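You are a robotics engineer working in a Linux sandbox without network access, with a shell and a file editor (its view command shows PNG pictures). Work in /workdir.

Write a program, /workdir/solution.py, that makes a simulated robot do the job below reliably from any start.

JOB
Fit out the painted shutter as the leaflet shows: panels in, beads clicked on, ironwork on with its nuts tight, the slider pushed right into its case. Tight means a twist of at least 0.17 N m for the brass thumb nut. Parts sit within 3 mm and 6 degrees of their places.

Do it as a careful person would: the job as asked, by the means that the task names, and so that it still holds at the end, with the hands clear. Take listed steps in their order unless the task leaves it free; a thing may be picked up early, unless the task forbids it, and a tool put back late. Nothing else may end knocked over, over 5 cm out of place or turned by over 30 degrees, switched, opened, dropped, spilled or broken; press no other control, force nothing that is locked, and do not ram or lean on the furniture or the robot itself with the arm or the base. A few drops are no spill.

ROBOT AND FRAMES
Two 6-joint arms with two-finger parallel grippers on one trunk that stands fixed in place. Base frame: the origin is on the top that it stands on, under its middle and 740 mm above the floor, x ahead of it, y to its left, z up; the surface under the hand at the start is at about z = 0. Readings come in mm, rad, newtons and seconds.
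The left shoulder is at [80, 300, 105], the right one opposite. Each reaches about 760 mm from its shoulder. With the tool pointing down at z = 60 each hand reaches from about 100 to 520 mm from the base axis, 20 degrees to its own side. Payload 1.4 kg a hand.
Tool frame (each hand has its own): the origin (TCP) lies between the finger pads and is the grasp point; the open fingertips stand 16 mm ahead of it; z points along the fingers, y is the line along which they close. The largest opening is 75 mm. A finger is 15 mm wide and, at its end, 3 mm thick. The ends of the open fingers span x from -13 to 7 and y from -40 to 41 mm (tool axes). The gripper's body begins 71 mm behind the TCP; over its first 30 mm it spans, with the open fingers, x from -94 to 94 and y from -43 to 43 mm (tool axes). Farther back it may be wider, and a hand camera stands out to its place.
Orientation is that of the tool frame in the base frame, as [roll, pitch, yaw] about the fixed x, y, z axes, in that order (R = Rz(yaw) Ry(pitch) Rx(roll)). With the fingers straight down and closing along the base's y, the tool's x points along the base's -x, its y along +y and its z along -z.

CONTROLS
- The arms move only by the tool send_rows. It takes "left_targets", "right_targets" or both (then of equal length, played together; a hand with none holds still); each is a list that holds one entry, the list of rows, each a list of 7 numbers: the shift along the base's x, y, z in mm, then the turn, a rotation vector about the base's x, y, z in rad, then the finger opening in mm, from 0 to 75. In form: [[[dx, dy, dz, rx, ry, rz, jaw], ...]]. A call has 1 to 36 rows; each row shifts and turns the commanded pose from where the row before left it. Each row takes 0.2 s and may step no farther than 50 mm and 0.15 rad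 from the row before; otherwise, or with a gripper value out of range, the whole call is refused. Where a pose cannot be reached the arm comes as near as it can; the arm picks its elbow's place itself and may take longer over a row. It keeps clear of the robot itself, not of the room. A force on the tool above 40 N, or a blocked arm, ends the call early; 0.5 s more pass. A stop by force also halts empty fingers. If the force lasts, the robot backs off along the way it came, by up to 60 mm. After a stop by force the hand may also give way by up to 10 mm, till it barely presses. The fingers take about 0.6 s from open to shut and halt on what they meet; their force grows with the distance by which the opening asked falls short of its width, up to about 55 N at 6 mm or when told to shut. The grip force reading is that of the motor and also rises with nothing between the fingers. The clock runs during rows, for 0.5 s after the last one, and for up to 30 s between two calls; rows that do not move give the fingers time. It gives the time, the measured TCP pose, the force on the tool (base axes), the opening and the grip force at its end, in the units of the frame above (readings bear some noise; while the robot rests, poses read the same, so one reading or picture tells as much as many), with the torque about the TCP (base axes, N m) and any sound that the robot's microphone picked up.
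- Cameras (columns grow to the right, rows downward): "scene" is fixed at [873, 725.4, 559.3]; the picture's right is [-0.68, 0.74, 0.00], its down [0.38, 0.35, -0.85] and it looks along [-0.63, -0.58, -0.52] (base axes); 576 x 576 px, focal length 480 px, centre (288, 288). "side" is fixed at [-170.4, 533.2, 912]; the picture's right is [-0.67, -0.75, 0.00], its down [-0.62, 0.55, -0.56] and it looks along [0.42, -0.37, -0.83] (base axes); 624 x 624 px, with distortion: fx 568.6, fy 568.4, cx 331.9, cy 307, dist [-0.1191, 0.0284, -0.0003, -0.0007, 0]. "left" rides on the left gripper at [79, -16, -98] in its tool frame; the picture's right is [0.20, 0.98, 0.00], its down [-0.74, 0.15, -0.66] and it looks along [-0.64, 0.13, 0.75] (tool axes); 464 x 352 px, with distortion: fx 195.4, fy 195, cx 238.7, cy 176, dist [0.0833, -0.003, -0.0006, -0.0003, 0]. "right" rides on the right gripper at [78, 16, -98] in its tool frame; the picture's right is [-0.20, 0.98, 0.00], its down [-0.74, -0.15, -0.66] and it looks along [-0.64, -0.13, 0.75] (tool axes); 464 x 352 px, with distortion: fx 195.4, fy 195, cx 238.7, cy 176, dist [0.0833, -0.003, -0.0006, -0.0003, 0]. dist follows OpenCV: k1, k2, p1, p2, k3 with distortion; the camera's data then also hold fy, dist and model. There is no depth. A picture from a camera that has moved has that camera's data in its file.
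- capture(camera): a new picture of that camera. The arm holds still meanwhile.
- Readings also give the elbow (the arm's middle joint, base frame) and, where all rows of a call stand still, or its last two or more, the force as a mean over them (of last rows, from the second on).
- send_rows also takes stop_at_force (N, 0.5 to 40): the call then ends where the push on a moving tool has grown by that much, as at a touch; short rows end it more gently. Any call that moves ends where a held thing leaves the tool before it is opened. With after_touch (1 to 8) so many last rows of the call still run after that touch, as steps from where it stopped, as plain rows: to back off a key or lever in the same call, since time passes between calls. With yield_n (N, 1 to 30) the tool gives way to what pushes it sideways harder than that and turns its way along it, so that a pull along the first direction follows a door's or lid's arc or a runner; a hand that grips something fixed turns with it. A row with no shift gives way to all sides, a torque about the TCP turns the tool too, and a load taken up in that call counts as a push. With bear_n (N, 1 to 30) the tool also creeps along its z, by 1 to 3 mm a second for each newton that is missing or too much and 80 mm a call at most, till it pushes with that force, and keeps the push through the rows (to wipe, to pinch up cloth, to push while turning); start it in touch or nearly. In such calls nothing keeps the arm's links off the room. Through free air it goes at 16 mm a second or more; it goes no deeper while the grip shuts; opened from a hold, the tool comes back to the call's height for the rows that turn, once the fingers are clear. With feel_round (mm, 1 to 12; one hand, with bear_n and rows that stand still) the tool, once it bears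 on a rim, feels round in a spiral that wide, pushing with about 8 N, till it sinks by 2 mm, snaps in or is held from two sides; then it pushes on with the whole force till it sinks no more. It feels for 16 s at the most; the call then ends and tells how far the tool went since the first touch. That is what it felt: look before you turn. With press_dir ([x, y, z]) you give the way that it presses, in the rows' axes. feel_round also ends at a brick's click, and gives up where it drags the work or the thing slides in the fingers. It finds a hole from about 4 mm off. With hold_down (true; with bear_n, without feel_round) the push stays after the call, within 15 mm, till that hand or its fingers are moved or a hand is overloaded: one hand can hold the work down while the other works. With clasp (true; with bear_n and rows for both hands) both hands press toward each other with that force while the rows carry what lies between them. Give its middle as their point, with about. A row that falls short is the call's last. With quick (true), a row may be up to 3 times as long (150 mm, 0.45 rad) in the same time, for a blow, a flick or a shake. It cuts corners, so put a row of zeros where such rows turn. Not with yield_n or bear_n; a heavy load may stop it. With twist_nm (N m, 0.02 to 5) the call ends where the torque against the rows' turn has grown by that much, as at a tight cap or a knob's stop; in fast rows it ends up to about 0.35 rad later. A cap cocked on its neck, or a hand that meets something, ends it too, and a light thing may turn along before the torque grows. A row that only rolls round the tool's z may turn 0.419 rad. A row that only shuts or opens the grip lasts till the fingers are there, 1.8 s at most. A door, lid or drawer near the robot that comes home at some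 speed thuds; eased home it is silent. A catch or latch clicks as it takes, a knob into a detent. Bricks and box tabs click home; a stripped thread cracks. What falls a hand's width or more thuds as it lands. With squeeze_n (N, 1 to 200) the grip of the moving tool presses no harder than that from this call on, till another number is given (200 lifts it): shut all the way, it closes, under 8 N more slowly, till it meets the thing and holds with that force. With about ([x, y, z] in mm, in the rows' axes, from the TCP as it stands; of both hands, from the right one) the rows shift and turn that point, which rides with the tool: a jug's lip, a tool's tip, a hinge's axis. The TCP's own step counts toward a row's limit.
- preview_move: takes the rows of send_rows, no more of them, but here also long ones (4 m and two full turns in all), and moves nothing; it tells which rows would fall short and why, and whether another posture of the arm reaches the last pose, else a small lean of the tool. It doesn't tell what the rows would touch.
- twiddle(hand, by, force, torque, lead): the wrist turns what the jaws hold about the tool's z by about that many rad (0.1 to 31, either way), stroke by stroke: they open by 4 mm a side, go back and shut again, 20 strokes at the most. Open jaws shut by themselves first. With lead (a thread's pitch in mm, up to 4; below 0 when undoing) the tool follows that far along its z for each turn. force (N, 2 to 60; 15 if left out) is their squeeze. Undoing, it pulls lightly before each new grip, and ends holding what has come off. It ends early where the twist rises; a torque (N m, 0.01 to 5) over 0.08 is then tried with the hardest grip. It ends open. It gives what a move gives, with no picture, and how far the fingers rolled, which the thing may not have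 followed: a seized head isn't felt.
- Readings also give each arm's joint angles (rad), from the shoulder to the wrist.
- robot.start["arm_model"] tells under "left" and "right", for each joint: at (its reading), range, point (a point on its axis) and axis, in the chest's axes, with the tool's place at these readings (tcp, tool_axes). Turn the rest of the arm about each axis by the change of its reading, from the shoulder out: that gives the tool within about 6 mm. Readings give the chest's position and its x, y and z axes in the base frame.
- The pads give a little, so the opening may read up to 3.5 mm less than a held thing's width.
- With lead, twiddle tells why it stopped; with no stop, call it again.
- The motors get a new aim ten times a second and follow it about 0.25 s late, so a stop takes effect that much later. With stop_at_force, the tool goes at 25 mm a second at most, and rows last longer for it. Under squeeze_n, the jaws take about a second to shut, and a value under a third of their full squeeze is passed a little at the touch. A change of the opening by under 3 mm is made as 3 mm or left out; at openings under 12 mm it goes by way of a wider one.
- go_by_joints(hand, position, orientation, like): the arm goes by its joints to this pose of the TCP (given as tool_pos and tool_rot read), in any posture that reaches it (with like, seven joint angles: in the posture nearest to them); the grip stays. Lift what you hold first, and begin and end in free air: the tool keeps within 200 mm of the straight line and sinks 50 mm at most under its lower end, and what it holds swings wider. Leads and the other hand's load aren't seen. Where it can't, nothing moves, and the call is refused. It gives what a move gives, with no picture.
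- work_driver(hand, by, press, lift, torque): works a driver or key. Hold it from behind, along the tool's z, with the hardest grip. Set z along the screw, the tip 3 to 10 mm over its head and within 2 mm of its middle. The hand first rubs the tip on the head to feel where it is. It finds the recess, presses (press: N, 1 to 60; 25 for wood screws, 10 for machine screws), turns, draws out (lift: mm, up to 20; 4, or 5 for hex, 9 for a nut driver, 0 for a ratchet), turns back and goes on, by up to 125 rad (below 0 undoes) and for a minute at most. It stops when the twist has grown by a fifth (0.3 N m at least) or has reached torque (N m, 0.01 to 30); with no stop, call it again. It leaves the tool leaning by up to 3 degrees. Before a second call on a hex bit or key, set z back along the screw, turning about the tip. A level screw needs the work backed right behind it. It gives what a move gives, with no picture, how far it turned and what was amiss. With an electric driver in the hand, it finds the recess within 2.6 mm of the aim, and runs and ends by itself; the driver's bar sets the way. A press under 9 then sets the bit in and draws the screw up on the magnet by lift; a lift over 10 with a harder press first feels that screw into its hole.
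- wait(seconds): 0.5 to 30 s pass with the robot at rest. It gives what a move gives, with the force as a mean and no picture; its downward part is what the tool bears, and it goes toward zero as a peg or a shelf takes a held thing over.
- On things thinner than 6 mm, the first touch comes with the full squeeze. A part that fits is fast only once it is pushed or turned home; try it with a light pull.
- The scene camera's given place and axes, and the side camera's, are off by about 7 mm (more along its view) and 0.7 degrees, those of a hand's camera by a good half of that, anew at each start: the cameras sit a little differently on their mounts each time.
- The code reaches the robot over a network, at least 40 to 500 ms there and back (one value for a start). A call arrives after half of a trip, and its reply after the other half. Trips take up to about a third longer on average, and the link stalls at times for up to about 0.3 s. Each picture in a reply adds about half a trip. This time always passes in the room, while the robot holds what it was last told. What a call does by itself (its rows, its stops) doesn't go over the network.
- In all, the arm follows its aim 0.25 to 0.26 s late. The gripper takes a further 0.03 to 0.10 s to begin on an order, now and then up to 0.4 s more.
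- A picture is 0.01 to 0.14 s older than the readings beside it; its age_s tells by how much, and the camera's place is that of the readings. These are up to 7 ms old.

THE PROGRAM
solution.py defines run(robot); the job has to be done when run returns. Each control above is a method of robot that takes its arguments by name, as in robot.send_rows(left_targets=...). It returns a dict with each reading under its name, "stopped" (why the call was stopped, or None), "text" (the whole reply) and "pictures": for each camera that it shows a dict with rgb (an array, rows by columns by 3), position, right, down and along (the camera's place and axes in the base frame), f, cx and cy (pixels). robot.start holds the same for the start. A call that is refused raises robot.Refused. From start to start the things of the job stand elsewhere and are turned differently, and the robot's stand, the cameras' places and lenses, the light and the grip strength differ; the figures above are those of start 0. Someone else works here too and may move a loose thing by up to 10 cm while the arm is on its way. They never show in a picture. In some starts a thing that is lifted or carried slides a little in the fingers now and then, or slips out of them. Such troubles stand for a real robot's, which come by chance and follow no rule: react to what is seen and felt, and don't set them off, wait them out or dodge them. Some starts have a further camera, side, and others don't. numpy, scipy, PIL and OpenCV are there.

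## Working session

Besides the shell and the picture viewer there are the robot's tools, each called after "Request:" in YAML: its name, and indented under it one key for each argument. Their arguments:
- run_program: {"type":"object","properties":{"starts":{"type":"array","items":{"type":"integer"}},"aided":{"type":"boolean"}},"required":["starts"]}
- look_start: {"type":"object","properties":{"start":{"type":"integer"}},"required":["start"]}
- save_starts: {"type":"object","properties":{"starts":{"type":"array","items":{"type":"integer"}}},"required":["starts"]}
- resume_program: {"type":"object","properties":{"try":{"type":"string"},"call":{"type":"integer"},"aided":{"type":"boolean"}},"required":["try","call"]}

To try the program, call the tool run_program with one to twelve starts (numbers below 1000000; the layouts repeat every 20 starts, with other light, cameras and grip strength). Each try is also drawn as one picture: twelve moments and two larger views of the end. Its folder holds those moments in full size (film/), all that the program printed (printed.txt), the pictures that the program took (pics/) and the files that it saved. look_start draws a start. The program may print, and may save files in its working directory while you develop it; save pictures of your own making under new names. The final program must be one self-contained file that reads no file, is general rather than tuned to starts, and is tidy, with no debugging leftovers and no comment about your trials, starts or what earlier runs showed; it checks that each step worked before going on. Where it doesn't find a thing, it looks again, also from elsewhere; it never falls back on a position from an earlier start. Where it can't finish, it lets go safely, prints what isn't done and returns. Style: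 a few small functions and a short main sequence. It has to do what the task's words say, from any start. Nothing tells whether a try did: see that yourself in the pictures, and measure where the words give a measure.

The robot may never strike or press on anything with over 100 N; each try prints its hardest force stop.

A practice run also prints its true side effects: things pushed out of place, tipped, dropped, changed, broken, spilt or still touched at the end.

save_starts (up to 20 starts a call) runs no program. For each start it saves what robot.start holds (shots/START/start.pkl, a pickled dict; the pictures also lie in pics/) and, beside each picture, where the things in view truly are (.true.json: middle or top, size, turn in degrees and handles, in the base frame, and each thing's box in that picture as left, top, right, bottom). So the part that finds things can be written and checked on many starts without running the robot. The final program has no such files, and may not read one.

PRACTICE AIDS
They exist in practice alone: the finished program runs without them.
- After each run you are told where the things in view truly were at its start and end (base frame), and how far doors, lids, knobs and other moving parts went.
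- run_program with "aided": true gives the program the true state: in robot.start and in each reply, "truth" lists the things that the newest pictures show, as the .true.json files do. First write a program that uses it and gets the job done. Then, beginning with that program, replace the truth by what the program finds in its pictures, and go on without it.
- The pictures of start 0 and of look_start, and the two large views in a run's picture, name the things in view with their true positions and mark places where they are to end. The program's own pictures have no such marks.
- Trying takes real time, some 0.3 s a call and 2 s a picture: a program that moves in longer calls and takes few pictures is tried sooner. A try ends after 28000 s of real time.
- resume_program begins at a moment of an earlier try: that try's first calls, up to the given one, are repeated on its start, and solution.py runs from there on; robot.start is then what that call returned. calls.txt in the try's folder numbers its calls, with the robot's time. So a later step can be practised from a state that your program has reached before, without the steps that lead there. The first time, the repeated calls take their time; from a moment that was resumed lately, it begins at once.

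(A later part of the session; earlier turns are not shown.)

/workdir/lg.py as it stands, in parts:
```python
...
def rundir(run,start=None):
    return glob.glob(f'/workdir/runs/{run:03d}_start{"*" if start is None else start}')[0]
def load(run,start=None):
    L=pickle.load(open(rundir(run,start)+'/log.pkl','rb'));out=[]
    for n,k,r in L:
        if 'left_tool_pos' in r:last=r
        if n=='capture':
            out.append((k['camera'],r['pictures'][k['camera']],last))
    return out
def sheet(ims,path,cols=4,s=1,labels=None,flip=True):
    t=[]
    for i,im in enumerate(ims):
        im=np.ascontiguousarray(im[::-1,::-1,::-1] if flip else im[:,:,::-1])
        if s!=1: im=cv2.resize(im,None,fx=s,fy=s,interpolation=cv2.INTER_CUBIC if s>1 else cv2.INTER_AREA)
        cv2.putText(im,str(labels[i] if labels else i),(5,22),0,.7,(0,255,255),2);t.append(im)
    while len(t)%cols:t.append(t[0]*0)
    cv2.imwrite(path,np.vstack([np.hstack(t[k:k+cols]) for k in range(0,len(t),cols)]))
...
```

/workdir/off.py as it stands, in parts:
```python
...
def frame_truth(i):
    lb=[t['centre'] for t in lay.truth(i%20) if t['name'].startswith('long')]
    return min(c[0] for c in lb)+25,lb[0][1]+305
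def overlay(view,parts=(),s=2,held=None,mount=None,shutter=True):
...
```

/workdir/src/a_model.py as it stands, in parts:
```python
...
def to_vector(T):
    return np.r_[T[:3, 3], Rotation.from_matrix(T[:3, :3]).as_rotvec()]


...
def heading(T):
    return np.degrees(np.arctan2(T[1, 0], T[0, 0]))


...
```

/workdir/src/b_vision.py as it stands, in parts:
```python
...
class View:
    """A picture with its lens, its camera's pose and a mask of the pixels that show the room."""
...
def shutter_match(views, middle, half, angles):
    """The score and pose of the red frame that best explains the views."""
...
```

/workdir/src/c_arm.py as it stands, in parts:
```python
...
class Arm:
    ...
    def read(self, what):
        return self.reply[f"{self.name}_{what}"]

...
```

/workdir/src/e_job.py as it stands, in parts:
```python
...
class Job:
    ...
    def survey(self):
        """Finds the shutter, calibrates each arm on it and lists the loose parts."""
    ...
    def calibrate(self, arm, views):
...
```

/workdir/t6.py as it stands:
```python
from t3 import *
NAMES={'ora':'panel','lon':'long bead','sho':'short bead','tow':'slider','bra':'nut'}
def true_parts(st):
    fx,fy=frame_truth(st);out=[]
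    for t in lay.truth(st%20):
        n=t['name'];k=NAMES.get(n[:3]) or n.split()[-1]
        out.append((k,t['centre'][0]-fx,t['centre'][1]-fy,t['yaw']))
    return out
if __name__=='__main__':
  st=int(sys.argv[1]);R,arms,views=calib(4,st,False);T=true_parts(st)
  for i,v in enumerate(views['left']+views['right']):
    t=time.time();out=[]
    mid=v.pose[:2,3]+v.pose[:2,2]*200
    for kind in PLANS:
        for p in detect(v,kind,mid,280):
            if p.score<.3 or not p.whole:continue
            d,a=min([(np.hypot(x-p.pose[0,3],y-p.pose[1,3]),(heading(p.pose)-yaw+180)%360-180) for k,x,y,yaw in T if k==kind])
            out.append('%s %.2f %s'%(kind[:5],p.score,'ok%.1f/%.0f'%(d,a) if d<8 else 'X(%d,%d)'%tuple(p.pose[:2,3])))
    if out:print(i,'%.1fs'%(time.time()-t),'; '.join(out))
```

```bash
cd /workdir && cat exp/e6.py && cat sy.sh && cat rp.py && cat mock.py && ls runs | head -50; nproc
```

```text
def twiddled(job,arm,place):
    nut,arm.held=arm.held,None
    for _ in range(5):
        r=arm.call("twiddle",hand=arm.name,by=31,force=20,torque=.25,lead=1)
        say("  twiddled",mm(inv(place)@arm.tool()@nut.pose),brief(arm))
        if r['stopped']:break
    arm.held=nut
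def side_bead(job,R,st):
    arm=job.arms[0];part=min(job.loose('short bead'),key=lambda p:p.pose[0,3]);say('side bead',mm(part.pose),part.score)
    def around():
        c=carry(part.pose,part.shape.middle)
        for d in (0,90,180,270):
            for back in (0,35):
                g=spot(c[0],c[1],c[2]+60,heading(part.pose)+d)@DOWN@shift(back,0,0)
                if slack(arm.angles(g))>.03 and clearance(arm,g,75,job.parts)>10:
                    job.travel(arm,g,75);v=job.look(arm,part,lying_doubt(part));f=examine(v,part.kind,part.pose,[])
                    say(' view',R.n,d,back,'%.2f %.2f'%(part.score,f.score),mm(f.pose))
                    if f.score>part.score+.05:part.pose=f.pose
    around()
    if (part.pose[0,2]>0)==(st==2):part.pose=part.pose@rolled(part.kind,180)
    for k in range(3 if st==19 else 1):
        cost,(arm,grip,pose)=plan(job.arms,part,STEPS['short bead'][3],job.parts);say('topple',R.n,cost,arm.name,grip.tilt,grip.width,mm(pose))
        keep=part.pose.copy();c=Job.confirm;Job.confirm=lambda s,a,p:s.look(a,p,lying_doubt(p))
        job.pick(arm,part,grip);Job.confirm=c
        job.set_down(arm,pose);say(' now',mm(part.pose))
        if st==19 and k==0:
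            part.pose=part.pose@rolled(part.kind,180);around()
        elif st==19 and k==1:
            if part.pose[:3,2]@pose[:3,2]<0:part.pose=part.pose@rolled(part.kind,180)
            around()
    around()
    job.fit('short bead',STEPS['short bead'][3])
def main(R):
    st=which(R);job=Job(R);job.survey()
    say('start',st,'missing',[k for k in STEPS if job.missing(k)],' '.join('%s%.2f'%(p.kind[:3],p.score) for p in job.parts))
    if st in(2,19):return side_bead(job,R,st)
    if st==7:Job.tighten=twiddled
    todo={0:'c0 n4 sl0',3:'hi0 n1',11:'ha0 n2',1:'hi1 ha0 n3',7:'c0 n4 sl0',5:'sh3 sh2 sh1 sh0',10:'p0 p1 l0 l1',17:'p0 p1 sh0 sh1',8:'l0 l1 l2 l3',15:'c0 n4 sl0'}[st]
    for t in todo.split():
        kind=[k for k in STEPS if k.startswith(t[:-1])][0];SNAPS[R.n]=snap(job)
        job.fit(kind,STEPS[kind][int(t[-1])])
#!/bin/sh
# sy.sh RUN START [pattern to drop]
grep -v -E "track|search .* \[\]|^  File|^    |Traceback|${3:-zzzz}" /workdir/runs/$(printf %03d $1)_start$2/say.txt | sed -e 's/-0\.0\b/0/g; s/\b0\.0\b/0/g; s/  */ /g' | cut -c1-${W:-190}
from off import *
class Run:
    def __init__(s,run,st=None):
        s.d=lg.rundir(run,st);s.L=pickle.load(open(s.d+'/log.pkl','rb'));s.K={k['n']:k for k in pickle.load(open(s.d+'/looks.pkl','rb'))}
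    def get(s,n):
        k=s.K[n];v=View(s.L[n][2]['pictures'][k['arm']]);v.pose=k['pose'].copy();v.width=k['width']
        arm=Arm.__new__(Arm);arm.mount=k['mount'];arm.side=1 if k['arm']=='left' else -1;arm.mask_hand(v)
        parts=[]
        for kind,pose,f in k['parts']:
            parts.append(Part(kind,pose));parts[-1].fitted=f
        p=k['part'] and Part(*k['part'])
        return v,parts,p,(k['mount'] if k['held'] else None)
    def index(s):
        print(' '.join('%d:%s%s%.2f'%(n,k['part'][0][:2],'H' if k['held'] else '',k['part'][2]) for n,k in s.K.items() if k['part']))
def detail(v,parts,p,mount,S=2,w=None,size=(620,470),gam=.65,dots=True):
    back=inv(v.pose);scene=[(SHUTTER,back)]+[(q.shape,back@q.pose) for q in parts];which=[0]+[i+1 for i,q in enumerate(parts) if q.fitted]
    c=v.centre
    if p:
        scene.append((p.shape,(back if mount is None else inv(mount))@p.pose));which.append(len(scene)-1)
        if w:c=v.pixels(scene[-1][1][:3,3])
    S=size[0]/(w or 464);M=np.array([[S,0,size[0]/2-S*c[0]],[0,S,size[1]/2-S*c[1]]])
    im=cv2.warpAffine((255*(v.rgb/255)**gam*(.75+.25*v.free[...,None])).astype(np.uint8),M,size,flags=cv2.INTER_CUBIC)
    for i in which if dots else []:
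        pts,nrm,mv,sides,fl=outline(v,*scene[i],scene,bool(p) and i==len(scene)-1);u=v.pixels(pts);off,mer=find_edges(v,u,nrm,sides,2)
        for q,o,m,n in zip(u,off,mer,nrm):
            a=tuple(np.rint(M@np.r_[q,1]).astype(int));own=p and i==len(scene)-1
            cv2.circle(im,a,1,((0,255,0) if own else (0,160,255)) if m>.35 else (255,255,0) if m>0 else (255,0,255),-1)
            if m>0 and abs(o)>.7:cv2.line(im,a,tuple(np.rint(M@np.r_[q+o*n,1]).astype(int)),(255,255,255))
    return im
def show(r,ns,path='v/a.png',cols=3,**k):
    lg.sheet([detail(*r.get(n),**k) for n in ns],path,cols=cols,labels=ns)
if __name__=='__main__':
    r=Run(int(sys.argv[1]),int(sys.argv[2]))
    if len(sys.argv)>3: show(r,[int(a) for a in sys.argv[3].split(',')],w=int(sys.argv[4]) if len(sys.argv)>4 else None)
    else: r.index()
def refit(r,n,nominal=True,first=None,reaches=(5,3,2,2)):
    v,parts,p,m=r.get(n);k=r.K[n]
    if nominal:
        for q in parts:
            if q.fitted:q.pose=min((x for pl in STEPS[q.kind] for x in variants(q.kind,pl)),key=lambda x:norm(to_vector(inv(x)@q.pose)*(1,1,1,50,50,50)))
    p.pose=(k['before'] if first is None else first).copy();v.pose=k['pose0'].copy()
    d=spread((1.5,.5,.6),(1.5,2,1.5)) if m is not None else spread(2,3) if p.pose[2,3]>20 else lying_doubt(p)
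    _,a=fit_view(v,np.diag(spread(1.2,.3)**2),parts,p,d,m,reaches)
    return v,parts,p,m,a
"""dev only: kinematic stand-in for logic tests.  python mock.py START [slip_every]"""
import sys,pickle,copy,os,numpy as np,cv2
sys.path.insert(0,'/workdir')
import solution as S
from solution import *
from t6 import true_parts
from off import frame_truth
RGB=np.array([np.exp(c[0]/.45-(c[1]+c[2])/3)*np.exp([c[1],0,c[2]])-8 for c in COLOURS]);RGB[BENCH]=(110,95,78);RGB[STEEL]=(190,190,195);RGB[BLACK]=(40,40,40)
class Mock:
    class Refused(Exception):pass
    def __init__(s,st,slip=0):
        s.start=pickle.load(open(f'/workdir/shots/{st}/start.pkl','rb'));s.state={k:v for k,v in s.start.items() if k!='pictures'}
        s.W=shift(*frame_truth(st),0);s.arms={n:Arm(s,n) for n in('left','right')};s.T={n:a.foot@a.reading() for n,a in s.arms.items()}
        s.parts=[Part(k,spot(x,y,ground(np.array([[x,y,0.]]))[0],yaw+(90 if k=='short bead' else 0))) for k,x,y,yaw in true_parts(st)]
        s.parts+=[Part('nut',spot(x,-418,9)) for x in(-25,31,87,143)]
        for p in s.parts:
            if st in(2,19) and p.kind=='short bead' and p.pose[0,3]<-150:p.pose=resting(p.shape,spot(-170,140,0,90)@rolled(p.kind,90),[])[0]
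        s.held={n:None for n in s.arms};s.w={n:75. for n in s.arms};s.t=0;s.slip=slip;s.picks=0;s.turned=0;s.rng=np.random.default_rng(st);s.doom=None
    def reply(s,**k):
        for n,T in s.T.items():
            s.state.update({n+'_tool_pos':T[:3,3].tolist(),n+'_tool_rot':Rotation.from_matrix(T[:3,:3]).as_euler('xyz').tolist(),n+'_gripper_width':s.w[n]})
        return {**s.state,'stopped':None,'text':'','time_s':s.t,**k}
    def drop(s,n):
        p=s.held[n][0];s.held[n]=None
        if min(norm((p.pose-q)[:3,3]) for q in STEPS[p.kind])<7:
            p.pose=min((v for q in STEPS[p.kind] for v in variants(p.kind,q)),key=lambda v:apart(v,p.pose));return
        roll=90*round(np.degrees(np.arctan2(p.pose[2,1],p.pose[2,2]))/90)
        p.pose=resting(p.shape,spot(*p.pose[:3,3],heading(p.pose))@rolled(p.kind,roll),[q for q in s.parts if q is not p])[-1]
    def send_rows(s,**k):
        n='left' if 'left_targets' in k else 'right';rows=k[n+'_targets'][0];out={};assert 1<=len(rows)<=36
        for r in rows:
            q=3 if k.get('quick') else 1
            if norm(r[:3])>50*q or norm(r[3:6])>.15*q:raise s.Refused('row too long')
            T=s.T[n].copy();T[:3,3]+=r[:3];T[:3,:3]=cv2.Rodrigues(np.array(r[3:6]))[0]@T[:3,:3];s.T[n]=T;s.t+=.2;tool=inv(s.W)@T
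            if slack(inverse(inv(s.arms[n].foot)@T))<-.01:print('   unreachable row',inverse(inv(s.arms[n].foot)@T).round(2))
            if r[6]==0 and not s.held[n]:
                s.w[n]=0
                for p in s.parts:
                    for g in GRIPS[p.kind]:
                        if norm((p.pose@g.pose-tool)[:3,3])<6 and abs((p.pose@g.pose)[:3,1]@tool[:3,1])>.95:s.held[n]=(p,inv(tool)@p.pose);s.w[n]=g.width-1
                if 'twist_nm' not in k:
                    s.picks+=1;s.turned=0;s.doom=int(s.rng.integers(3,14)) if s.slip and s.picks%s.slip==0 else None
            elif r[6]>0:
                s.w[n]=r[6]
                if s.held[n]:s.drop(n)
            if s.held[n]:
                s.held[n][0].pose=tool@s.held[n][1]
                if s.doom is not None:
                    s.doom-=1
                    if s.doom<0:s.drop(n);s.w[n]=0;s.doom=None;return s.reply(stopped='it left the tool')
                if 'twist_nm' in k:
                    s.turned-=r[5]
                    if s.turned>39:return s.reply(stopped='twist')
        if k.get('bear_n',0)>20:out['heard']='snap'
        return s.reply(**out)
    def twiddle(s,**k):return s.reply(stopped='twist')
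    def capture(s,camera):
        a=s.arms[camera];cam=s.T[camera]@a.given_mount;pic=dict(s.start['pictures'][camera]);pic.update(position=cam[:3,3],right=cam[:3,0],down=cam[:3,1],along=cam[:3,2])
        v=View(pic);u=np.stack(np.meshgrid(np.arange(0,464,2)+.5,np.arange(0,352,2)+.5),-1).reshape(-1,1,2)
        K=np.array([[v.focal[0],0,v.centre[0]],[0,v.focal[1],v.centre[1]],[0,0,1]]);rays=np.c_[cv2.undistortPoints(u,K,v.lens)[:,0],np.ones(len(u))]
        back=inv(cam)@s.W;_,m,nr=cast([(SHUTTER,back)]+[(p.shape,back@p.pose) for p in s.parts],rays)
        im=cv2.resize((RGB[m]*(.7+.4*(nr@back[:3,2]))[:,None]).reshape(176,232,3).clip(0,255).astype(np.uint8),(464,352),interpolation=cv2.INTER_LINEAR)
        for f in v.pixels(carry(inv(a.given_mount),a.fingers(s.w[camera]))):cv2.fillPoly(im,[np.rint(16*np.vstack([f,(f[-1,0],400),(f[0,0],400)])).astype(np.int32)],(25,25,25),cv2.LINE_AA,4)
        pic['rgb']=im;return {'pictures':{camera:pic}}
if __name__=='__main__':
    m=Mock(int(sys.argv[1]),int(sys.argv[2]) if len(sys.argv)>2 else 0);d=f'/workdir/tmp/mock{sys.argv[1]}';os.makedirs(d,exist_ok=True);os.chdir(d);S.run(m)
    print('left over:',[(p.kind,p.pose[:3,3]) for p in m.parts if min(norm((p.pose-q)[:3,3]) for q in STEPS[p.kind])>3][:4],'time',m.t)
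002_start4
003_start4
004_start0
004_start11
004_start5
005_start1
005_start2
005_start3
006_start4
007_start0
007_start1
007_start10
007_start11
007_start15
007_start17
007_start19
007_start2
007_start3
007_start5
007_start7
007_start8
2
```

View /workdir/start0/pics/000_side.png

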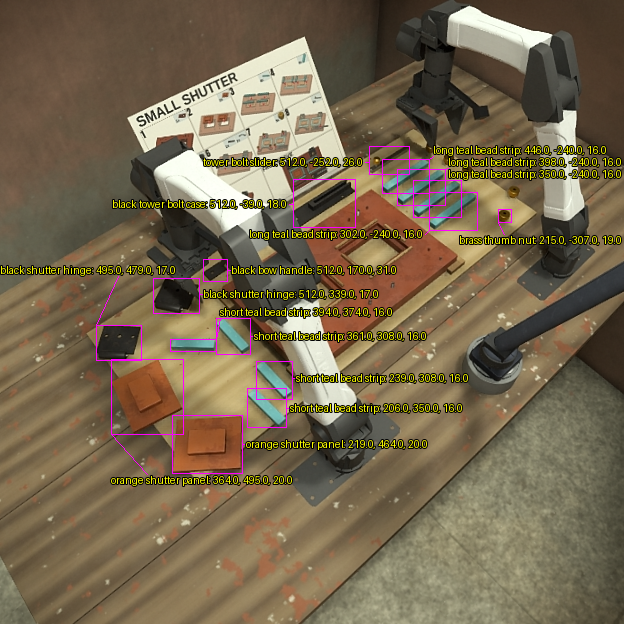

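```bash
cd /workdir && W=170 ./sy.sh 7 15 "turned|hover|near" | head -90
```

```text
0.83 0.85 0.73 0.72 0.60 0.62 [-10.5 -2.7 -0.8] [-0.2 -1.1 -0.5 1. -0.3 -0.6 1.8 -0.5]
0.50 0.71 0.64 0.75 0.51 0.59 [-15. -35.6 1.7] [ 0.4 -2.2 2.1 1.5 1. -4.7 -0.5 -1.5]
start 15 missing ['short bead', 'nut'] lon0.92 lon0.89 pan0.86 lon0.86 sho0.93 pan0.85 cas0.79 hin0.85 sli0.82 lon0.80 hin0.80 sho0.81 nut0.84 han0.65 nut0.83 nut0.83 nut
case 26 left tilt 20 cost 0.4 (186.3 -102.5 9.0 0 0 -90.4) -> [ -93. -114. 36.7]
 confirm 29 0.55 (1.3 -1.2 -0.1 0 0 0.4) 0.65 (1.5 -1.2 0 0 0 -179.6)
 TROUBLE 29 it lies otherwise than it seemed F[ 0.2 -0.6 0.7] w75.0 
case 30 left tilt 15 cost 3.0 (185.2 -104.0 8.9 0 0 90.0) -> [90. 40. 36.7]
 confirm 32 0.40 (-0.7 0.1 0 0 0 -0.1) 0.55 (-0.8 0.1 -0.1 -0.1 0 179.9)
 TROUBLE 32 it lies otherwise than it seemed F[-2.8 1.3 -1.3] w75.0 
case 34 left tilt 20 cost 0.4 (185.1 -104.8 8.9 0.1 0.1 -90.1) -> [ -93. -114. 36.7]
 confirm 36 0.58 (-1.3 0.2 0 0 0 0.2) 0.67 (-1.3 0.2 0.1 0.1 0 -179.8)
 TROUBLE 36 it lies otherwise than it seemed F[ 0.1 0. -0.4] w75.0 
case 38 left tilt 15 cost 3.0 (185.3 -103.4 8.9 0 0 90.2) -> [90. 40. 36.7]
 confirm 40 0.43 (-1.2 0.2 0 0 0 -0.2) 0.62 (-1.5 0.2 -0.1 -0.1 0 179.8)
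 TROUBLE 40 it lies otherwise than it seemed F[0.7 0.6 0.9] w75.0 
case 42 left tilt 20 cost 0.4 (185.1 -104.9 8.8 0.1 0.1 -90.1) -> [ -93. -114. 36.7]
 confirm 44 0.59 (-0.7 0.1 -0.1 0 0 0.1) 0.69 (-0.7 0.1 0.1 0.1 0 -179.9)
 TROUBLE 44 it lies otherwise than it seemed F[ 0.2 0.4 -0.1] w75.0 
case 45 left tilt 15 cost 3.0 (185.1 -104.2 8.9 0 0 90.0) -> [90. 40. 36.7]
 confirm 47 0.38 (-0.1 0 0 0 0 0) 0.64 (-0.2 0 0 -0.1 0 180.0)
 TROUBLE 47 it lies otherwise than it seemed F[-1.2 0.5 -0.3] w75.0 
case 48 left tilt 20 cost 0.4 (185.2 -104.4 8.9 0 0.1 -90.0) -> [ -93. -114. 36.7]
 confirm 51 0.57 (-0.9 0.1 -0.1 0 0 0.2) 0.59 (-0.9 0.1 0 0 0 -179.9)
 in? 77 (-0.4 -0.4 -0.7 0 -0.1 0.1) F[1.3 1.1 8.5] w17.4 
 eased [ -93.8 -114.1 37.4] F[ 0. -0.9 -2.4] w17.4 
 result 83 0.76 (0.3 0.5 0.1 0.1 0 0.1) 0.76 (0.3 0.5 0.2 0.1 0 0.1)
nut 83 right tilt 0 cost 0.4 (8.7 -404.2 9.0 0 0 0.3) -> [-93. -45. 39.7]
 confirm 86 0.73 (-0.2 -2.1 0 0 0 0.3) 0.72 (-112.5 36.1 0 0 0 -0.8)
 TROUBLE 92 it slipped out of the fingers F[ 0.1 1. -0.7] w0.0 row 2: the held thing left the tool
 search 95 nut [(array([ 24.1, -447.4, 9. ]), np.float64(0.86)), (array([ 159.9, -412.2, 9. ]), np.float64(0.84)), (array([ 86.1, -418.1, 9. ]), np.float64(0.84)), (array
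 search 97 nut [(array([ 86.5, -418.5, 9. ]), np.float64(0.88)), (array([ 24.1, -447.4, 9. ]), np.float64(0.86)), (array([ 159.4, -413.6, 9. ]), np.float64(0.84)), (array
 search 99 nut [(array([ 86.5, -418.5, 9. ]), np.float64(0.88)), (array([ 24.1, -447.4, 9. ]), np.float64(0.86)), (array([ 159.7, -413.2, 9. ]), np.float64(0.85)), (array
nut 99 right tilt 0 cost 0.4 (-103.0 -366.4 9.0 0 0 0.2) -> [-93. -45. 39.7]
 confirm 102 0.73 (-0.4 -1.4 0 0 0 1.0) 0.73 (-0.4 -1.4 -0.1 0 0 0.8)
 TROUBLE 109 it slipped out of the fingers F[-1.1 -0.8 -0.5] w0.0 row 5: the held thing left the tool
 search 112 nut [(array([ 86.5, -418.5, 9. ]), np.float64(0.88)), (array([ 24.1, -447.4, 9. ]), np.float64(0.86)), (array([ 161.8, -413. , 9. ]), np.float64(0.85)), (arra
 search 114 nut [(array([ 86.5, -418.5, 9. ]), np.float64(0.88)), (array([ 24.1, -447.4, 9. ]), np.float64(0.86)), (array([ 161.8, -413. , 9. ]), np.float64(0.85)), (arra
 search 116 nut [(array([ 86.5, -418.5, 9. ]), np.float64(0.88)), (array([ 24.1, -447.4, 9. ]), np.float64(0.86)), (array([ 161.8, -413. , 9. ]), np.float64(0.85)), (arra
nut 116 right tilt 0 cost 0.4 (-89.8 -306.3 9.0 0 0 0.5) -> [-93. -45. 39.7]
 confirm 118 0.61 (0.5 -2.7 0 0 0 0.5) 0.58 (0.4 -2.6 0 0 0 -1.3)
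 in? 138 (3.2 -3.0 -2.7 -1.1 -1.4 0) F[-1.4 0.9 7.1] w24.4 
 eased [-89.4 -44.4 37.9] F[-0.2 -1.6 1.1] w24.4 
 stroke 34 0
 result 187 0.25 (-0.5 0.4 0 0 0 0) 0.00 (-0.3 0.2 0.5 0 0 0.8)
 TROUBLE 187 it does not sit in its place F[-0.1 0.5 -1. ] w75.0 
nut 188 right tilt 0 cost 0.4 (-93.4 -45.1 40.2 0 0 40.8) -> [-93. -45. 39.7]
 confirm 190 0.00 (-1.6 2.2 0 0 0 0) 0.00 (-0.2 0.4 0 0 0 0.2)
 TROUBLE 190 it is not where it was F[-1. 0.1 -0.1] w75.0 
 search 194 nut [(array([ 86.5, -418.5, 9. ]), np.float64(0.88)), (array([ 24.1, -447.4, 9. ]), np.float64(0.86)), (array([ 161.8, -413. , 9. ]), np.float64(0.85)), (arra
nut 194 left tilt 0 cost 3.4 (-100.4 -77.5 43.9 -0.3 -29.8 0.3) -> [-93. -45. 39.7]
 confirm 196 0.62 (-4.5 0.6 3.2 6.9 3.8 3.0) 0.44 (-6.9 -1.8 -0.3 0.2 29.7 -0.6)
 TROUBLE 206 it slipped out of the fingers F[ 0.8 -0.4 0.6] w0.0 row 11: the held thing left the tool
 search 209 nut [(array([ 86.5, -418.5, 9. ]), np.float64(0.88)), (array([ 24.1, -447.4, 9. ]), np.float64(0.86)), (array([ 161.8, -413. , 9. ]), np.float64(0.85)), (arra
 search 211 nut [(array([ 86.5, -418.5, 9. ]), np.float64(0.88)), (array([ 24.1, -447.4, 9. ]), np.float64(0.86)), (array([ 161.8, -413. , 9. ]), np.float64(0.85)), (arra
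nut 211 right tilt 0 cost 0.4 (-66.0 -39.1 38.4 19.6 27.6 -1.8) -> [-93. -45. 39.7]
 confirm 214 0.50 (-1.1 3.0 -4.7 5.1 -0.3 -2.5) 0.40 (2.4 -2.8 -3.1 -24.2 -20.0 3.4)
 TROUBLE 223 the grip failed F[ 2.1 -3.6 19. ] w35.3 
nut 225 right tilt 0 cost 1.4 (-71.7 -31.4 34.8 26.3 28.1 -7.5) -> [-93. -45. 39.7]
 confirm 227 0.36 (1.1 3.8 -0.3 4.2 -2.8 -2.5) 0.41 (7.8 -2.7 8.6 -25.9 -28.4 6.2)
 TROUBLE 227 it is not where it was F[-0.8 -1.3 -0.5] w74.5 
 search 231 nut [(array([ 86.5, -418.5, 9. ]), np.float64(0.88)), (array([ 24.1, -447.4, 9. ]), np.float64(0.86)), (array([ 161.8, -413. , 9. ]), np.float64(0.85)), (arra
nut 231 right tilt 0 cost 0.4 (-63.4 -37.8 36.7 0 0 1.1) -> [-93. -45. 39.7]
 confirm 234 0.42 (0.3 -0.2 -0.1 0 0 -0.6) 0.47 (-4.7 -4.3 0.5 -26.1 21.1 -2.4)
 TROUBLE 243 the grip failed F[-0.3 0.8 -0.1] w35.8 
nut 244 right tilt 0 cost 0.4 (-63.3 -38.0 36.5 0 0 -0.9) -> [-93. -45. 39.7]
 confirm 246 0.44 (1.4 1.0 0 0 0 0) 0.47 (-0.9 1.6 -1.5 0.8 6.5 -1.8)
 TROUBLE 255 the grip failed F[-0.9 -0.8 -0.9] w35.8 
nut 256 right tilt 0 cost 0.4 (-61.7 -36.8 36.5 0 0 -2.5) -> [-93. -45. 39.7]
 confirm 258 0.40 (-1.0 0.7 0 0 0 -0.9) 0.43 (-0.9 0.6 0.2 0 0 4.7)
nut 261 right tilt 0 cost 0.4 (-62.6 -36.3 36.4 0 0 -4.4) -> [-93. -45. 39.7]
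 confirm 263 0.34 (-0.8 -0.1 0 0 0 -0.1) 0.43 (-3.9 -5.2 1.4 -28.7 18.5 4.0)
 TROUBLE 263 it is not where it was F[ 0.8 0.1 -0.5] w74.8 
 search 267 nut [(array([ 86.5, -418.5, 9. ]), np.float64(0.88)), (array([ 24.1, -447.4, 9. ]), np.float64(0.86)), (array([ 161.8, -413. , 9. ]), np.float64(0.85)), (arra
 search 269 nut [(array([ 86.5, -418.5, 9. ]), np.float64(0.88)), (array([ 24.1, -447.4, 9. ]), np.float64(0.86)), (array([ 161.8, -413. , 9. ]), np.float64(0.85)), (arra
nut 269 right tilt 0 cost 0.4 (-63.3 -35.0 36.7 0 0 0) -> [-93. -45. 39.7]
 confirm 272 0.36 (0.9 -0.5 0 0 0 -0.2) 0.41 (1.2 -0.6 0 0 0 -0.6)
 TROUBLE 272 it is not where it was F[-0.7 -1.3 0.1] w74.8 
<run_path>.Trouble: it is not where it was

calls 272 cpu 96 wall 459 sim 625.6
```

```bash
cd /workdir && cat off.py && cat t3.py && cat lg.py | head -60
```

```text
import sys,pickle,time,types
sys.path.insert(0,'/workdir')
import lg,lay
src=''.join(open(f'/workdir/src/{n}.py').read() for n in ('a_model','b_vision','c_arm','d_plan'))
exec(compile(src,'src','exec'))
np.set_printoptions(precision=1,suppress=True,linewidth=170)
class Fake:
    def __init__(s,start): s.start=start
    def capture(s,camera): return {'pictures':{camera:s.pic}}
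def survey(run,start):
    L=pickle.load(open(lg.rundir(run,start)+'/log.pkl','rb'));R=Fake(L[0][2])
    arms={n:Arm(R,n) for n in('left','right')};views={'left':[],'right':[],'scene':[]}
    for n,k,r in L:
        if 'left_tool_pos' in r:last=r
        if n=='capture':
            c=k['camera'];R.pic=r['pictures'][c]
            if c in arms: arms[c].reply=last;views[c].append(arms[c].capture())
            else: views[c].append(View(R.pic))
    return R,arms,views
def frame_truth(i):
    lb=[t['centre'] for t in lay.truth(i%20) if t['name'].startswith('long')]
    return min(c[0] for c in lb)+25,lb[0][1]+305
def overlay(view,parts=(),s=2,held=None,mount=None,shutter=True):
    im=cv2.resize((255*(view.rgb/255)**.75).astype(np.uint8),None,fx=s,fy=s,interpolation=cv2.INTER_CUBIC)
    back=inv(view.pose);scene=[(SHUTTER,back)]+[(p.shape,back@p.pose) for p in parts]
    if held is not None: scene.append((held.shape,inv(mount)@held.pose))
    for k,(sh,po) in enumerate(scene):
        if k==0 and not shutter: continue
        pts=outline(view,sh,po,scene,False)[0]
        for u in (view.pixels(pts)+.5)*s-.5:
            cv2.circle(im,(int(round(u[0])),int(round(u[1]))),0 if s<3 else 1,(0,255,0) if k==0 else (255,0,255),-1)
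    return im
from off import *
def frame_share(view):
    g=box(np.linspace(-125,125,7),np.linspace(-200,200,11),[TOP]);p=carry(inv(view.pose),g)
    return (view.shows(view.pixels(p))&(p[:,2]>30)).mean()
def calib(run,st,verbose=True):
    R,arms,views=survey(run,st)
    sc,P=shutter_match([View(R.start['pictures']['scene'])],(350,0),600,range(-12,13,3))
    for n,arm in arms.items():
        t=time.time()
        V=views[n];arm.calibrate_mount([v for v in V if v.width>70])
        arm.stand=inv(P)@arm.foot
        for v in V: arm.mask_hand(v);v.pose=arm.true(v.reading)@arm.mount
        order=sorted(range(len(V)),key=lambda i:-frame_share(V[i]))
        if verbose:print(st,n,'mount',to_vector(inv(arm.given_mount)@arm.mount)*(1,1,1,57,57,57),)
        for k,i in enumerate(order):
            v=V[i];arm.expect(v);e=v.pose.copy();guess=None
            if k==0:
                sc,Q=shutter_match([v],(0,0),330,range(-10,11,2));guess=inv(Q)@v.pose
                if verbose:print(' match',round(sc,2),Q[:2,3],heading(Q))
            a=arm.learn(v,[],guess,reaches=(12,8,5,3,2,2) if k<2 else (8,5,3,2,2))
            if verbose:print('  ',i,'%.2f'%a,to_vector(inv(e)@v.pose)*(1,1,1,57,57,57))
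        if verbose:print('  err',arm.errors[:3],np.degrees(arm.errors[3:16]),'%.1fs'%(time.time()-t))
    return R,arms,views
if __name__=='__main__':
    R,arms,views=calib(4,int(sys.argv[1]))
    lg.sheet([overlay(v,s=1) for v in views['left']+views['right']],'v/a.png',cols=5,s=.85)
import pickle,cv2,numpy as np,glob
def rundir(run,start=None):
    return glob.glob(f'/workdir/runs/{run:03d}_start{"*" if start is None else start}')[0]
def load(run,start=None):
    L=pickle.load(open(rundir(run,start)+'/log.pkl','rb'));out=[]
    for n,k,r in L:
        if 'left_tool_pos' in r:last=r
        if n=='capture':
            out.append((k['camera'],r['pictures'][k['camera']],last))
    return out
def sheet(ims,path,cols=4,s=1,labels=None,flip=True):
    t=[]
    for i,im in enumerate(ims):
        im=np.ascontiguousarray(im[::-1,::-1,::-1] if flip else im[:,:,::-1])
        if s!=1: im=cv2.resize(im,None,fx=s,fy=s,interpolation=cv2.INTER_CUBIC if s>1 else cv2.INTER_AREA)
        cv2.putText(im,str(labels[i] if labels else i),(5,22),0,.7,(0,255,255),2);t.append(im)
    while len(t)%cols:t.append(t[0]*0)
    cv2.imwrite(path,np.vstack([np.hstack(t[k:k+cols]) for k in range(0,len(t),cols)]))
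def crops(items,path,cols=3,size=(640,480),gam=.65):
    t=[]
    for im,x,y,w in items:
        im=im[::-1,::-1,::-1];h=w*size[1]/size[0];s=size[0]/w
        c=cv2.warpAffine(np.ascontiguousarray(im),np.array([[s,0,-s*(x-w/2)],[0,s,-s*(y-h/2)]]),size,flags=cv2.INTER_CUBIC)
        t.append((255*(c/255.)**gam).astype(np.uint8))
    while len(t)%cols:t.append(t[0]*0)
    cv2.imwrite(path,np.vstack([np.hstack(t[k:k+cols]) for k in range(0,len(t),cols)]))
```

```bash
cd /workdir && cat > cl.py <<'EOF'
"""cl.py RUN START FROM TO: calls in brief"""
import sys,pickle,re,numpy as np,lg
np.set_printoptions(precision=1,suppress=True,linewidth=200)
L=pickle.load(open(lg.rundir(int(sys.argv[1]),int(sys.argv[2]))+'/log.pkl','rb'))
for i in range(int(sys.argv[3]),int(sys.argv[4])+1):
    n,k,r=L[i]
    if n=='capture':
        t=[(x['name'][-8:],x.get('centre')) for x in r.get('truth',[]) if len(sys.argv)>5 and sys.argv[5] in x['name']]
        print(i,'cap',k['camera'],t);continue
    a='left' if 'left_targets' in k or k.get('hand')=='left' else 'right'
    rows=k.get(a+'_targets',[[]])[0];o={x:v for x,v in k.items() if 'targets' not in x and x!='press_dir'}
    print(i,a[0],len(rows),'d',np.sum(rows,0)[:3] if rows else '','jaw',rows[-1][6] if rows else '',o or '','t%.0f'%r['time_s'],np.array(r[a+'_tool_pos']),'F',np.array(r[a+'_force']),'M',r[a+'_moment'][2],'w',r[a+'_gripper_width'],'g',r[a+'_grip_force'],(r['stopped'] or '')[:50],r.get('heard',''))
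EOF
python cl.py 7 15 88 110 nut; W=170 ./sy.sh 7 15 "turned|hover" | grep near | head -8; grep -h "width" runs/007_start*/say.txt | grep -E "width 2[2-4]" | cut -c1-150
```

```text
88 cap right [('humb nut', [174.0, -252.0, 19.0])]
89 r 2 d [-1.1 -2.4 -4.7] jaw 36.0  t159 [ 288.3 -291.3   49.4] F [-0.2 -0.1  0.3] M -0.02 w 36.1 g 0.1  
90 r 2 d [ -0.9  -0.1 -17.2] jaw 36.0  t160 [ 286.5 -292.    32.6] F [0.1 0.9 0. ] M -0.05 w 36.1 g 0.1  
91 r 1 d [0. 0. 0.] jaw 0.0  t161 [ 287.1 -291.9   32.5] F [-0.8  0.1 -1.6] M 0.01 w 22.7 g 52.9  
92 r 2 d [-0.2 -0.1 30.2] jaw 0.0  t162 [ 286.5 -292.7   62.1] F [ 0.1  1.  -0.7] M 0.0 w 0.0 g 40.9 stopped in row 2 (right hand): the held thing left 
93 r 2 d [-0.1 -0.1 25.1] jaw 0.0  t163 [ 287.2 -292.4   85.5] F [0.3 1.  0.2] M 0.01 w 0.0 g 40.5  
94 r 17 d [-0.2  0.2 53.6] jaw 75.0  t167 [ 286.9 -293.   140.1] F [-0.5  0.6  0. ] M 0.01 w 75.0 g 0.0  
95 cap right [('humb nut', [174.0, -252.0, 19.0])]
96 r 12 d [ 0.5 -0.2 -3.7] jaw 75.0  t170 [ 286.4 -292.   136.9] F [ 1.  -0.9  1. ] M 0.02 w 75.0 g 0.1  
97 cap right [('humb nut', [174.0, -252.0, 19.0])]
98 r 21 d [-1.8  2.3 -1.4] jaw 75.0  t176 [ 285.1 -289.8  134.8] F [ 0.2  0.4 -0.2] M 0.04 w 75.0 g 0.1  
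99 cap right [('humb nut', [174.0, -252.0, 19.0])]
100 r 36 d [-107.    27.3  -38.3] jaw 75.0  t184 [ 178.  -263.    96.2] F [0.1 0.2 0.6] M 0.01 w 75.0 g 0.0  
101 r 6 d [-0.8  5.3 -8.8] jaw 75.0  t186 [ 177.1 -257.6   88.8] F [0.4 0.1 0.4] M 0.0 w 75.0 g 0.1  
102 cap right [('humb nut', [174.0, -252.0, 19.0])]
103 r 2 d [ -0.8  -0.8 -34.1] jaw 36.0  t187 [ 176.  -258.2   56.4] F [1.4 0.5 0.2] M -0.03 w 36.1 g 0.1  
104 cap right [('humb nut', [174.0, -252.0, 19.0])]
105 r 2 d [-0.2 -0.  -6.6] jaw 36.0  t188 [ 175.2 -258.4   50.3] F [0.6 0.7 0.8] M 0.01 w 36.1 g 0.0  
106 r 2 d [  0.4   0.4 -17.5] jaw 36.0  t189 [ 175.2 -258.7   32. ] F [-0.4 -0.2  0.3] M -0.02 w 36.1 g 0.0  
107 r 1 d [0. 0. 0.] jaw 0.0  t190 [ 174.9 -258.4   31.8] F [-0.1 -0.3  0.9] M 0.02 w 22.7 g 52.5  
108 r 2 d [ 0.3 -0.4 30.1] jaw 0.0  t191 [ 176.1 -257.7   60.7] F [-0.2 -0.3 -1. ] M -0.02 w 22.7 g 52.5  
109 r 12 d [ 17.7 313.9  43. ] jaw 0.0  t193 [ 224.6 -154.3   98.4] F [-1.1 -0.8 -0.5] M 0.01 w 0.0 g 40.6 stopped in row 5 (right hand): the held thing left 
110 r 2 d [ 0.3 -0.7 25. ] jaw 0.0  t194 [ 226.3 -154.3  123.1] F [ 0.1 -0.6 -0.5] M 0.0 w 0.0 g 40.7  
 near 0.73 [ 185.3 -104.1 8.7] at grip (-0.2 -0.5 -0.5 0 0.1 0.3) width 17.4 (0.6 -0.1 0.2 -0.1 0 0.1)
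 near 0.75 [ 7.6 -406.6 9. ] at grip (0.5 1.0 -0.4 0 0 0) width 22.7 (0.5 0.4 -0.3 0.1 0.1 -0.3)
 near 0.62 [-103.8 -367.7 9. ] at grip (0.7 0.5 0.7 0.1 -0.2 -0.2) width 22.7 (0.3 0.8 1.0 0 0.1 -0.1)
 near 0.52 [ -89.6 -308.7 9. ] at grip (0.7 -0.6 -0.4 -0.1 0.1 0) width 24.4 (1.0 -0.6 0 -0.2 0.1 0.1)
 near 0.54 [-107.5 -76. 44.8] at grip (0.4 0.7 0.5 0 -0.1 0.2) width 24.1 (-0.3 0.1 -0.5 0 -0.1 0.2)
 near 0.67 [-71.7 -31.4 34.8] at grip (-2.5 -1.3 -2.4 0.2 -0.5 0.3) width 19.6 (-5.4 -0.7 1.5 0.4 -1.7 0)
 near 0.42 [-63.3 -38. 36.5] at grip (0 -0.3 0.4 -0.1 0 0.2) width 19.6 (0 -0.6 0.7 -0.3 -0.2 0.2)
 near 0.35 [-61.7 -36.8 36.5] at grip (0.9 0.2 -0.5 0.1 0 0.3) width 19.6 (0.7 -0.2 -0.4 0.2 0.1 0.3)
  near 0.71 [-112.4 -372.     8.9] at grip (0.1 0.2 1.0 -0.0 0.2 -0.3) width 22.3 (-0.2 -0.2 1.2 -0.0 0.2 -0.4)
  near 0.78 [ -94.2 -363.     9.1] at grip (-0.5 -0.7 0.3 -0.1 -0.2 0.2) width 22.2 (-0.6 -0.7 0.7 -0.1 -0.2 0.1)
  near 0.75 [   7.6 -406.6    9. ] at grip (0.5 1.0 -0.4 0.0 0.0 0.0) width 22.7 (0.5 0.4 -0.3 0.1 0.1 -0.3)
  near 0.62 [-103.8 -367.7    9. ] at grip (0.7 0.5 0.7 0.1 -0.2 -0.2) width 22.7 (0.3 0.8 1.0 -0.0 0.1 -0.1)
  near 0.52 [ -89.6 -308.7    9. ] at grip (0.7 -0.6 -0.4 -0.1 0.1 -0.0) width 24.4 (1.0 -0.6 0.0 -0.2 0.1 0.1)
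  near 0.54 [-107.5  -76.    44.8] at grip (0.4 0.7 0.5 -0.0 -0.1 0.2) width 24.1 (-0.3 0.1 -0.5 -0.0 -0.1 0.2)
  near 0.71 [  88.1 -420.1    9. ] at grip (-0.1 -0.3 0.3 0.0 0.1 -0.1) width 22.4 (0.1 -0.4 0.5 0.0 0.1 -0.1)
  near 0.63 [ -67.  -283.8    8.9] at grip (-0.3 -0.3 -0.5 0.3 0.0 0.1) width 22.4 (-0.0 -0.3 -0.4 0.3 -0.1 0.1)
```

```bash
cd /workdir && cat > t11.py <<'EOF'
from off import *
exec(compile(open('/workdir/src/e_job.py').read(),'e','exec'))
def say(*a,end='\n'):print(*a,end=end)
def mm(T): return '('+' '.join('%.1f'%v for v in to_vector(T)*(1,1,1,57.3,57.3,57.3))+')'
def load(run,st):
    R,arms,views=survey(run,st);job=Job(R);job.arms=list(arms.values())
    p=R.start['pictures'];_,sh=shutter_match([View(p[c]) for c in("scene","side") if c in p],(350,0),600,range(-12,13,3))
    for a in job.arms:a.stand=inv(sh)@a.foot;a.reply=R.start
    return job,{n:views[n][:6] for n in arms},sh
if __name__=='__main__':
    ims=[]
    for st in map(int,sys.argv[2:]):
        job,V,sh=load(int(sys.argv[1]),st);print(st,'scene',sh[:2,3],heading(sh),frame_truth(st))
        for a in job.arms:
            s0=a.stand.copy();job.calibrate(a,V[a.name]);print('   stand',mm(inv(s0)@a.stand),'mount',mm(inv(a.given_mount)@a.mount))
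        ims+=[overlay(v,s=1) for v in V['left'][:4]]
    lg.sheet(ims[:8],'v/a.png',cols=4,s=1)
EOF
python t11.py 7 11 17; head -qn2 runs/007_start*/say.txt | cut -c1-110
```

```text
11 scene [272. 189.] 0.0 (277.0, 165.0)
0.87 0.52 0.33 0.10 0.38 0.14 [ -5.8 -23.8   2.4] [-0.8 -0.1  1.7  0.9  0.3  0.4  2.2 -1.2]
   stand (20.4 70.4 0.0 0.0 0.0 -8.0) mount (5.4 -4.5 -5.9 -0.0 0.1 -0.2)
0.68 0.74 0.77 0.80 0.81 0.79 [18.3 18.2 -3.8] [ 0.3 -0.3  0.2 -0.4  0.8  3.2 -0.5  0.9]
   stand (-6.0 6.0 0.0 0.0 0.0 0.0) mount (-2.0 -0.9 -1.8 0.3 0.4 0.2)
17 scene [ 317. -246.] 0.0 (327.0, -235.0)
0.38 0.32 0.26 0.28 0.22 0.11 [24.  16.5 -8.9] [-3.   0.8 -2.6  0.6  2.3 -2.6 -2.   1.9]
   stand (-3.5 45.5 0.0 0.0 0.0 -2.0) mount (-2.4 3.6 0.4 -0.1 0.2 0.5)
0.82 0.81 0.77 0.79 0.69 0.69 [-30.   -0.7  -0.2] [ 0.2 -0.8 -0.1  0.6 -0.3 -2.3  0.2 -0.3]
   stand (9.0 -9.0 0.0 0.0 0.0 0.0) mount (2.5 2.4 -3.1 -0.3 0.2 -0.1)
0.80 0.79 0.71 0.72 0.43 0.37 [29.5 14.5 -1.6] [-0.  -0.9 -3.8  0.3  0.5  1.  -1.1  3.8]
0.78 0.71 0.80 0.76 0.65 0.66 [11.9 17.3 -2.3] [-0.1 -1.5 -1.8  0.7  0.9  1.8  0.4  0.6]
0.76 0.74 0.69 0.73 0.46 0.61 [-2.8 29.1 -0.7] [ 0.1 -0.6 -1.7  0.2 -0.2 -3.4 -1.5  1. ]
0.82 0.78 0.79 0.80 0.55 0.77 [-24.9  20.1  -1.5] [ 0.1 -0.4 -3.8 -0.   0.2 -0.7 -1.5  2.6]
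0.85 0.81 0.78 0.75 0.52 0.40 [-3.4 12.7 -0.5] [-0.  -0.8 -1.1  0.5  0.1 -1.  -0.1  1.6]
0.83 0.79 0.84 0.84 0.69 0.67 [ 2.4 23.6  0.7] [ 0.1 -1.2 -2.9  0.5  1.2  0.9  0.3  0.6]
0.87 0.52 0.33 0.10 0.38 0.14 [ -5.8 -23.8   2.4] [-0.8 -0.1  1.7  0.9  0.3  0.4  2.2 -1.2]
0.68 0.74 0.77 0.80 0.81 0.79 [18.3 18.2 -3.8] [ 0.3 -0.3  0.2 -0.4  0.8  3.2 -0.5  0.9]
0.83 0.85 0.73 0.72 0.60 0.62 [-10.5  -2.7  -0.8] [-0.2 -1.1 -0.5  1.  -0.3 -0.6  1.8 -0.5]
0.50 0.71 0.64 0.75 0.51 0.59 [-15.  -35.6   1.7] [ 0.4 -2.2  2.1  1.5  1.  -4.7 -0.5 -1.5]
0.38 0.32 0.26 0.28 0.22 0.11 [24.  16.5 -8.9] [-3.   0.8 -2.6  0.6  2.3 -2.6 -2.   1.9]
0.82 0.81 0.77 0.79 0.69 0.69 [-30.   -0.7  -0.2] [ 0.2 -0.8 -0.1  0.6 -0.3 -2.3  0.2 -0.3]
0.82 0.81 0.78 0.84 0.62 0.63 [  7.1 -34.2   0.3] [-0.1 -0.6  3.6  0.1  1.   1.9 -0.  -1.7]
0.83 0.70 0.83 0.78 0.61 0.67 [-1.2 -0.8 -0.9] [ 0.  -0.7  0.3  0.   0.6 -0.1 -0.1 -1.1]
0.77 0.73 0.70 0.77 0.58 0.56 [ -1.2 -17.5   0.1] [ 0.  -1.   2.   0.5  0.7  0.2 -0.4 -1.5]
0.80 0.66 0.81 0.81 0.67 0.60 [22.   5.  -1.9] [-0.  -0.8 -0.3  0.1  1.   2.   2.6 -0.2]
0.80 0.81 0.70 0.78 0.62 0.57 [-21.3   4.7  -0.8] [-0.1 -1.2 -0.4  0.7  0.1 -2.4  0.9  0.9]
0.79 0.73 0.78 0.78 0.66 0.79 [19.9 -3.1 -2.4] [-0.1 -0.9 -0.4  0.4  0.6  1.2  2.8  1. ]
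0.65 0.61 0.75 0.71 0.62 0.66 [26.  47.1 -1.3] [-0.1 -1.5 -3.3  1.5 -0.  -1.5 -2.   2.4]
0.84 0.84 0.80 0.82 0.75 0.65 [-13.1  -2.4   0. ] [-0.  -1.  -0.1  0.7  0.1 -1.1  0.8  1.2]
0.81 0.79 0.76 0.76 0.69 0.29 [ -8.6 -23.6  -0.6] [-0.2 -0.8  1.1  0.6  0.1  0.8  2.8  0.6]
0.79 0.74 0.79 0.74 0.64 0.74 [-11.9 -10.8  -0.4] [ 0.  -0.6 -0.2 -0.   0.3 -1.6  1.  -0.6]
0.81 0.82 0.81 0.80 0.75 0.65 [  8.2 -12.7  -0.2] [-0.  -0.7 -0.3  0.   0.9  0.5  1.1 -1.9]
0.80 0.72 0.76 0.76 0.68 0.73 [-12.2   7.1  -2.3] [ 0.2 -1.6 -1.5  1.   0.2 -0.2 -1.2  1.8]
```

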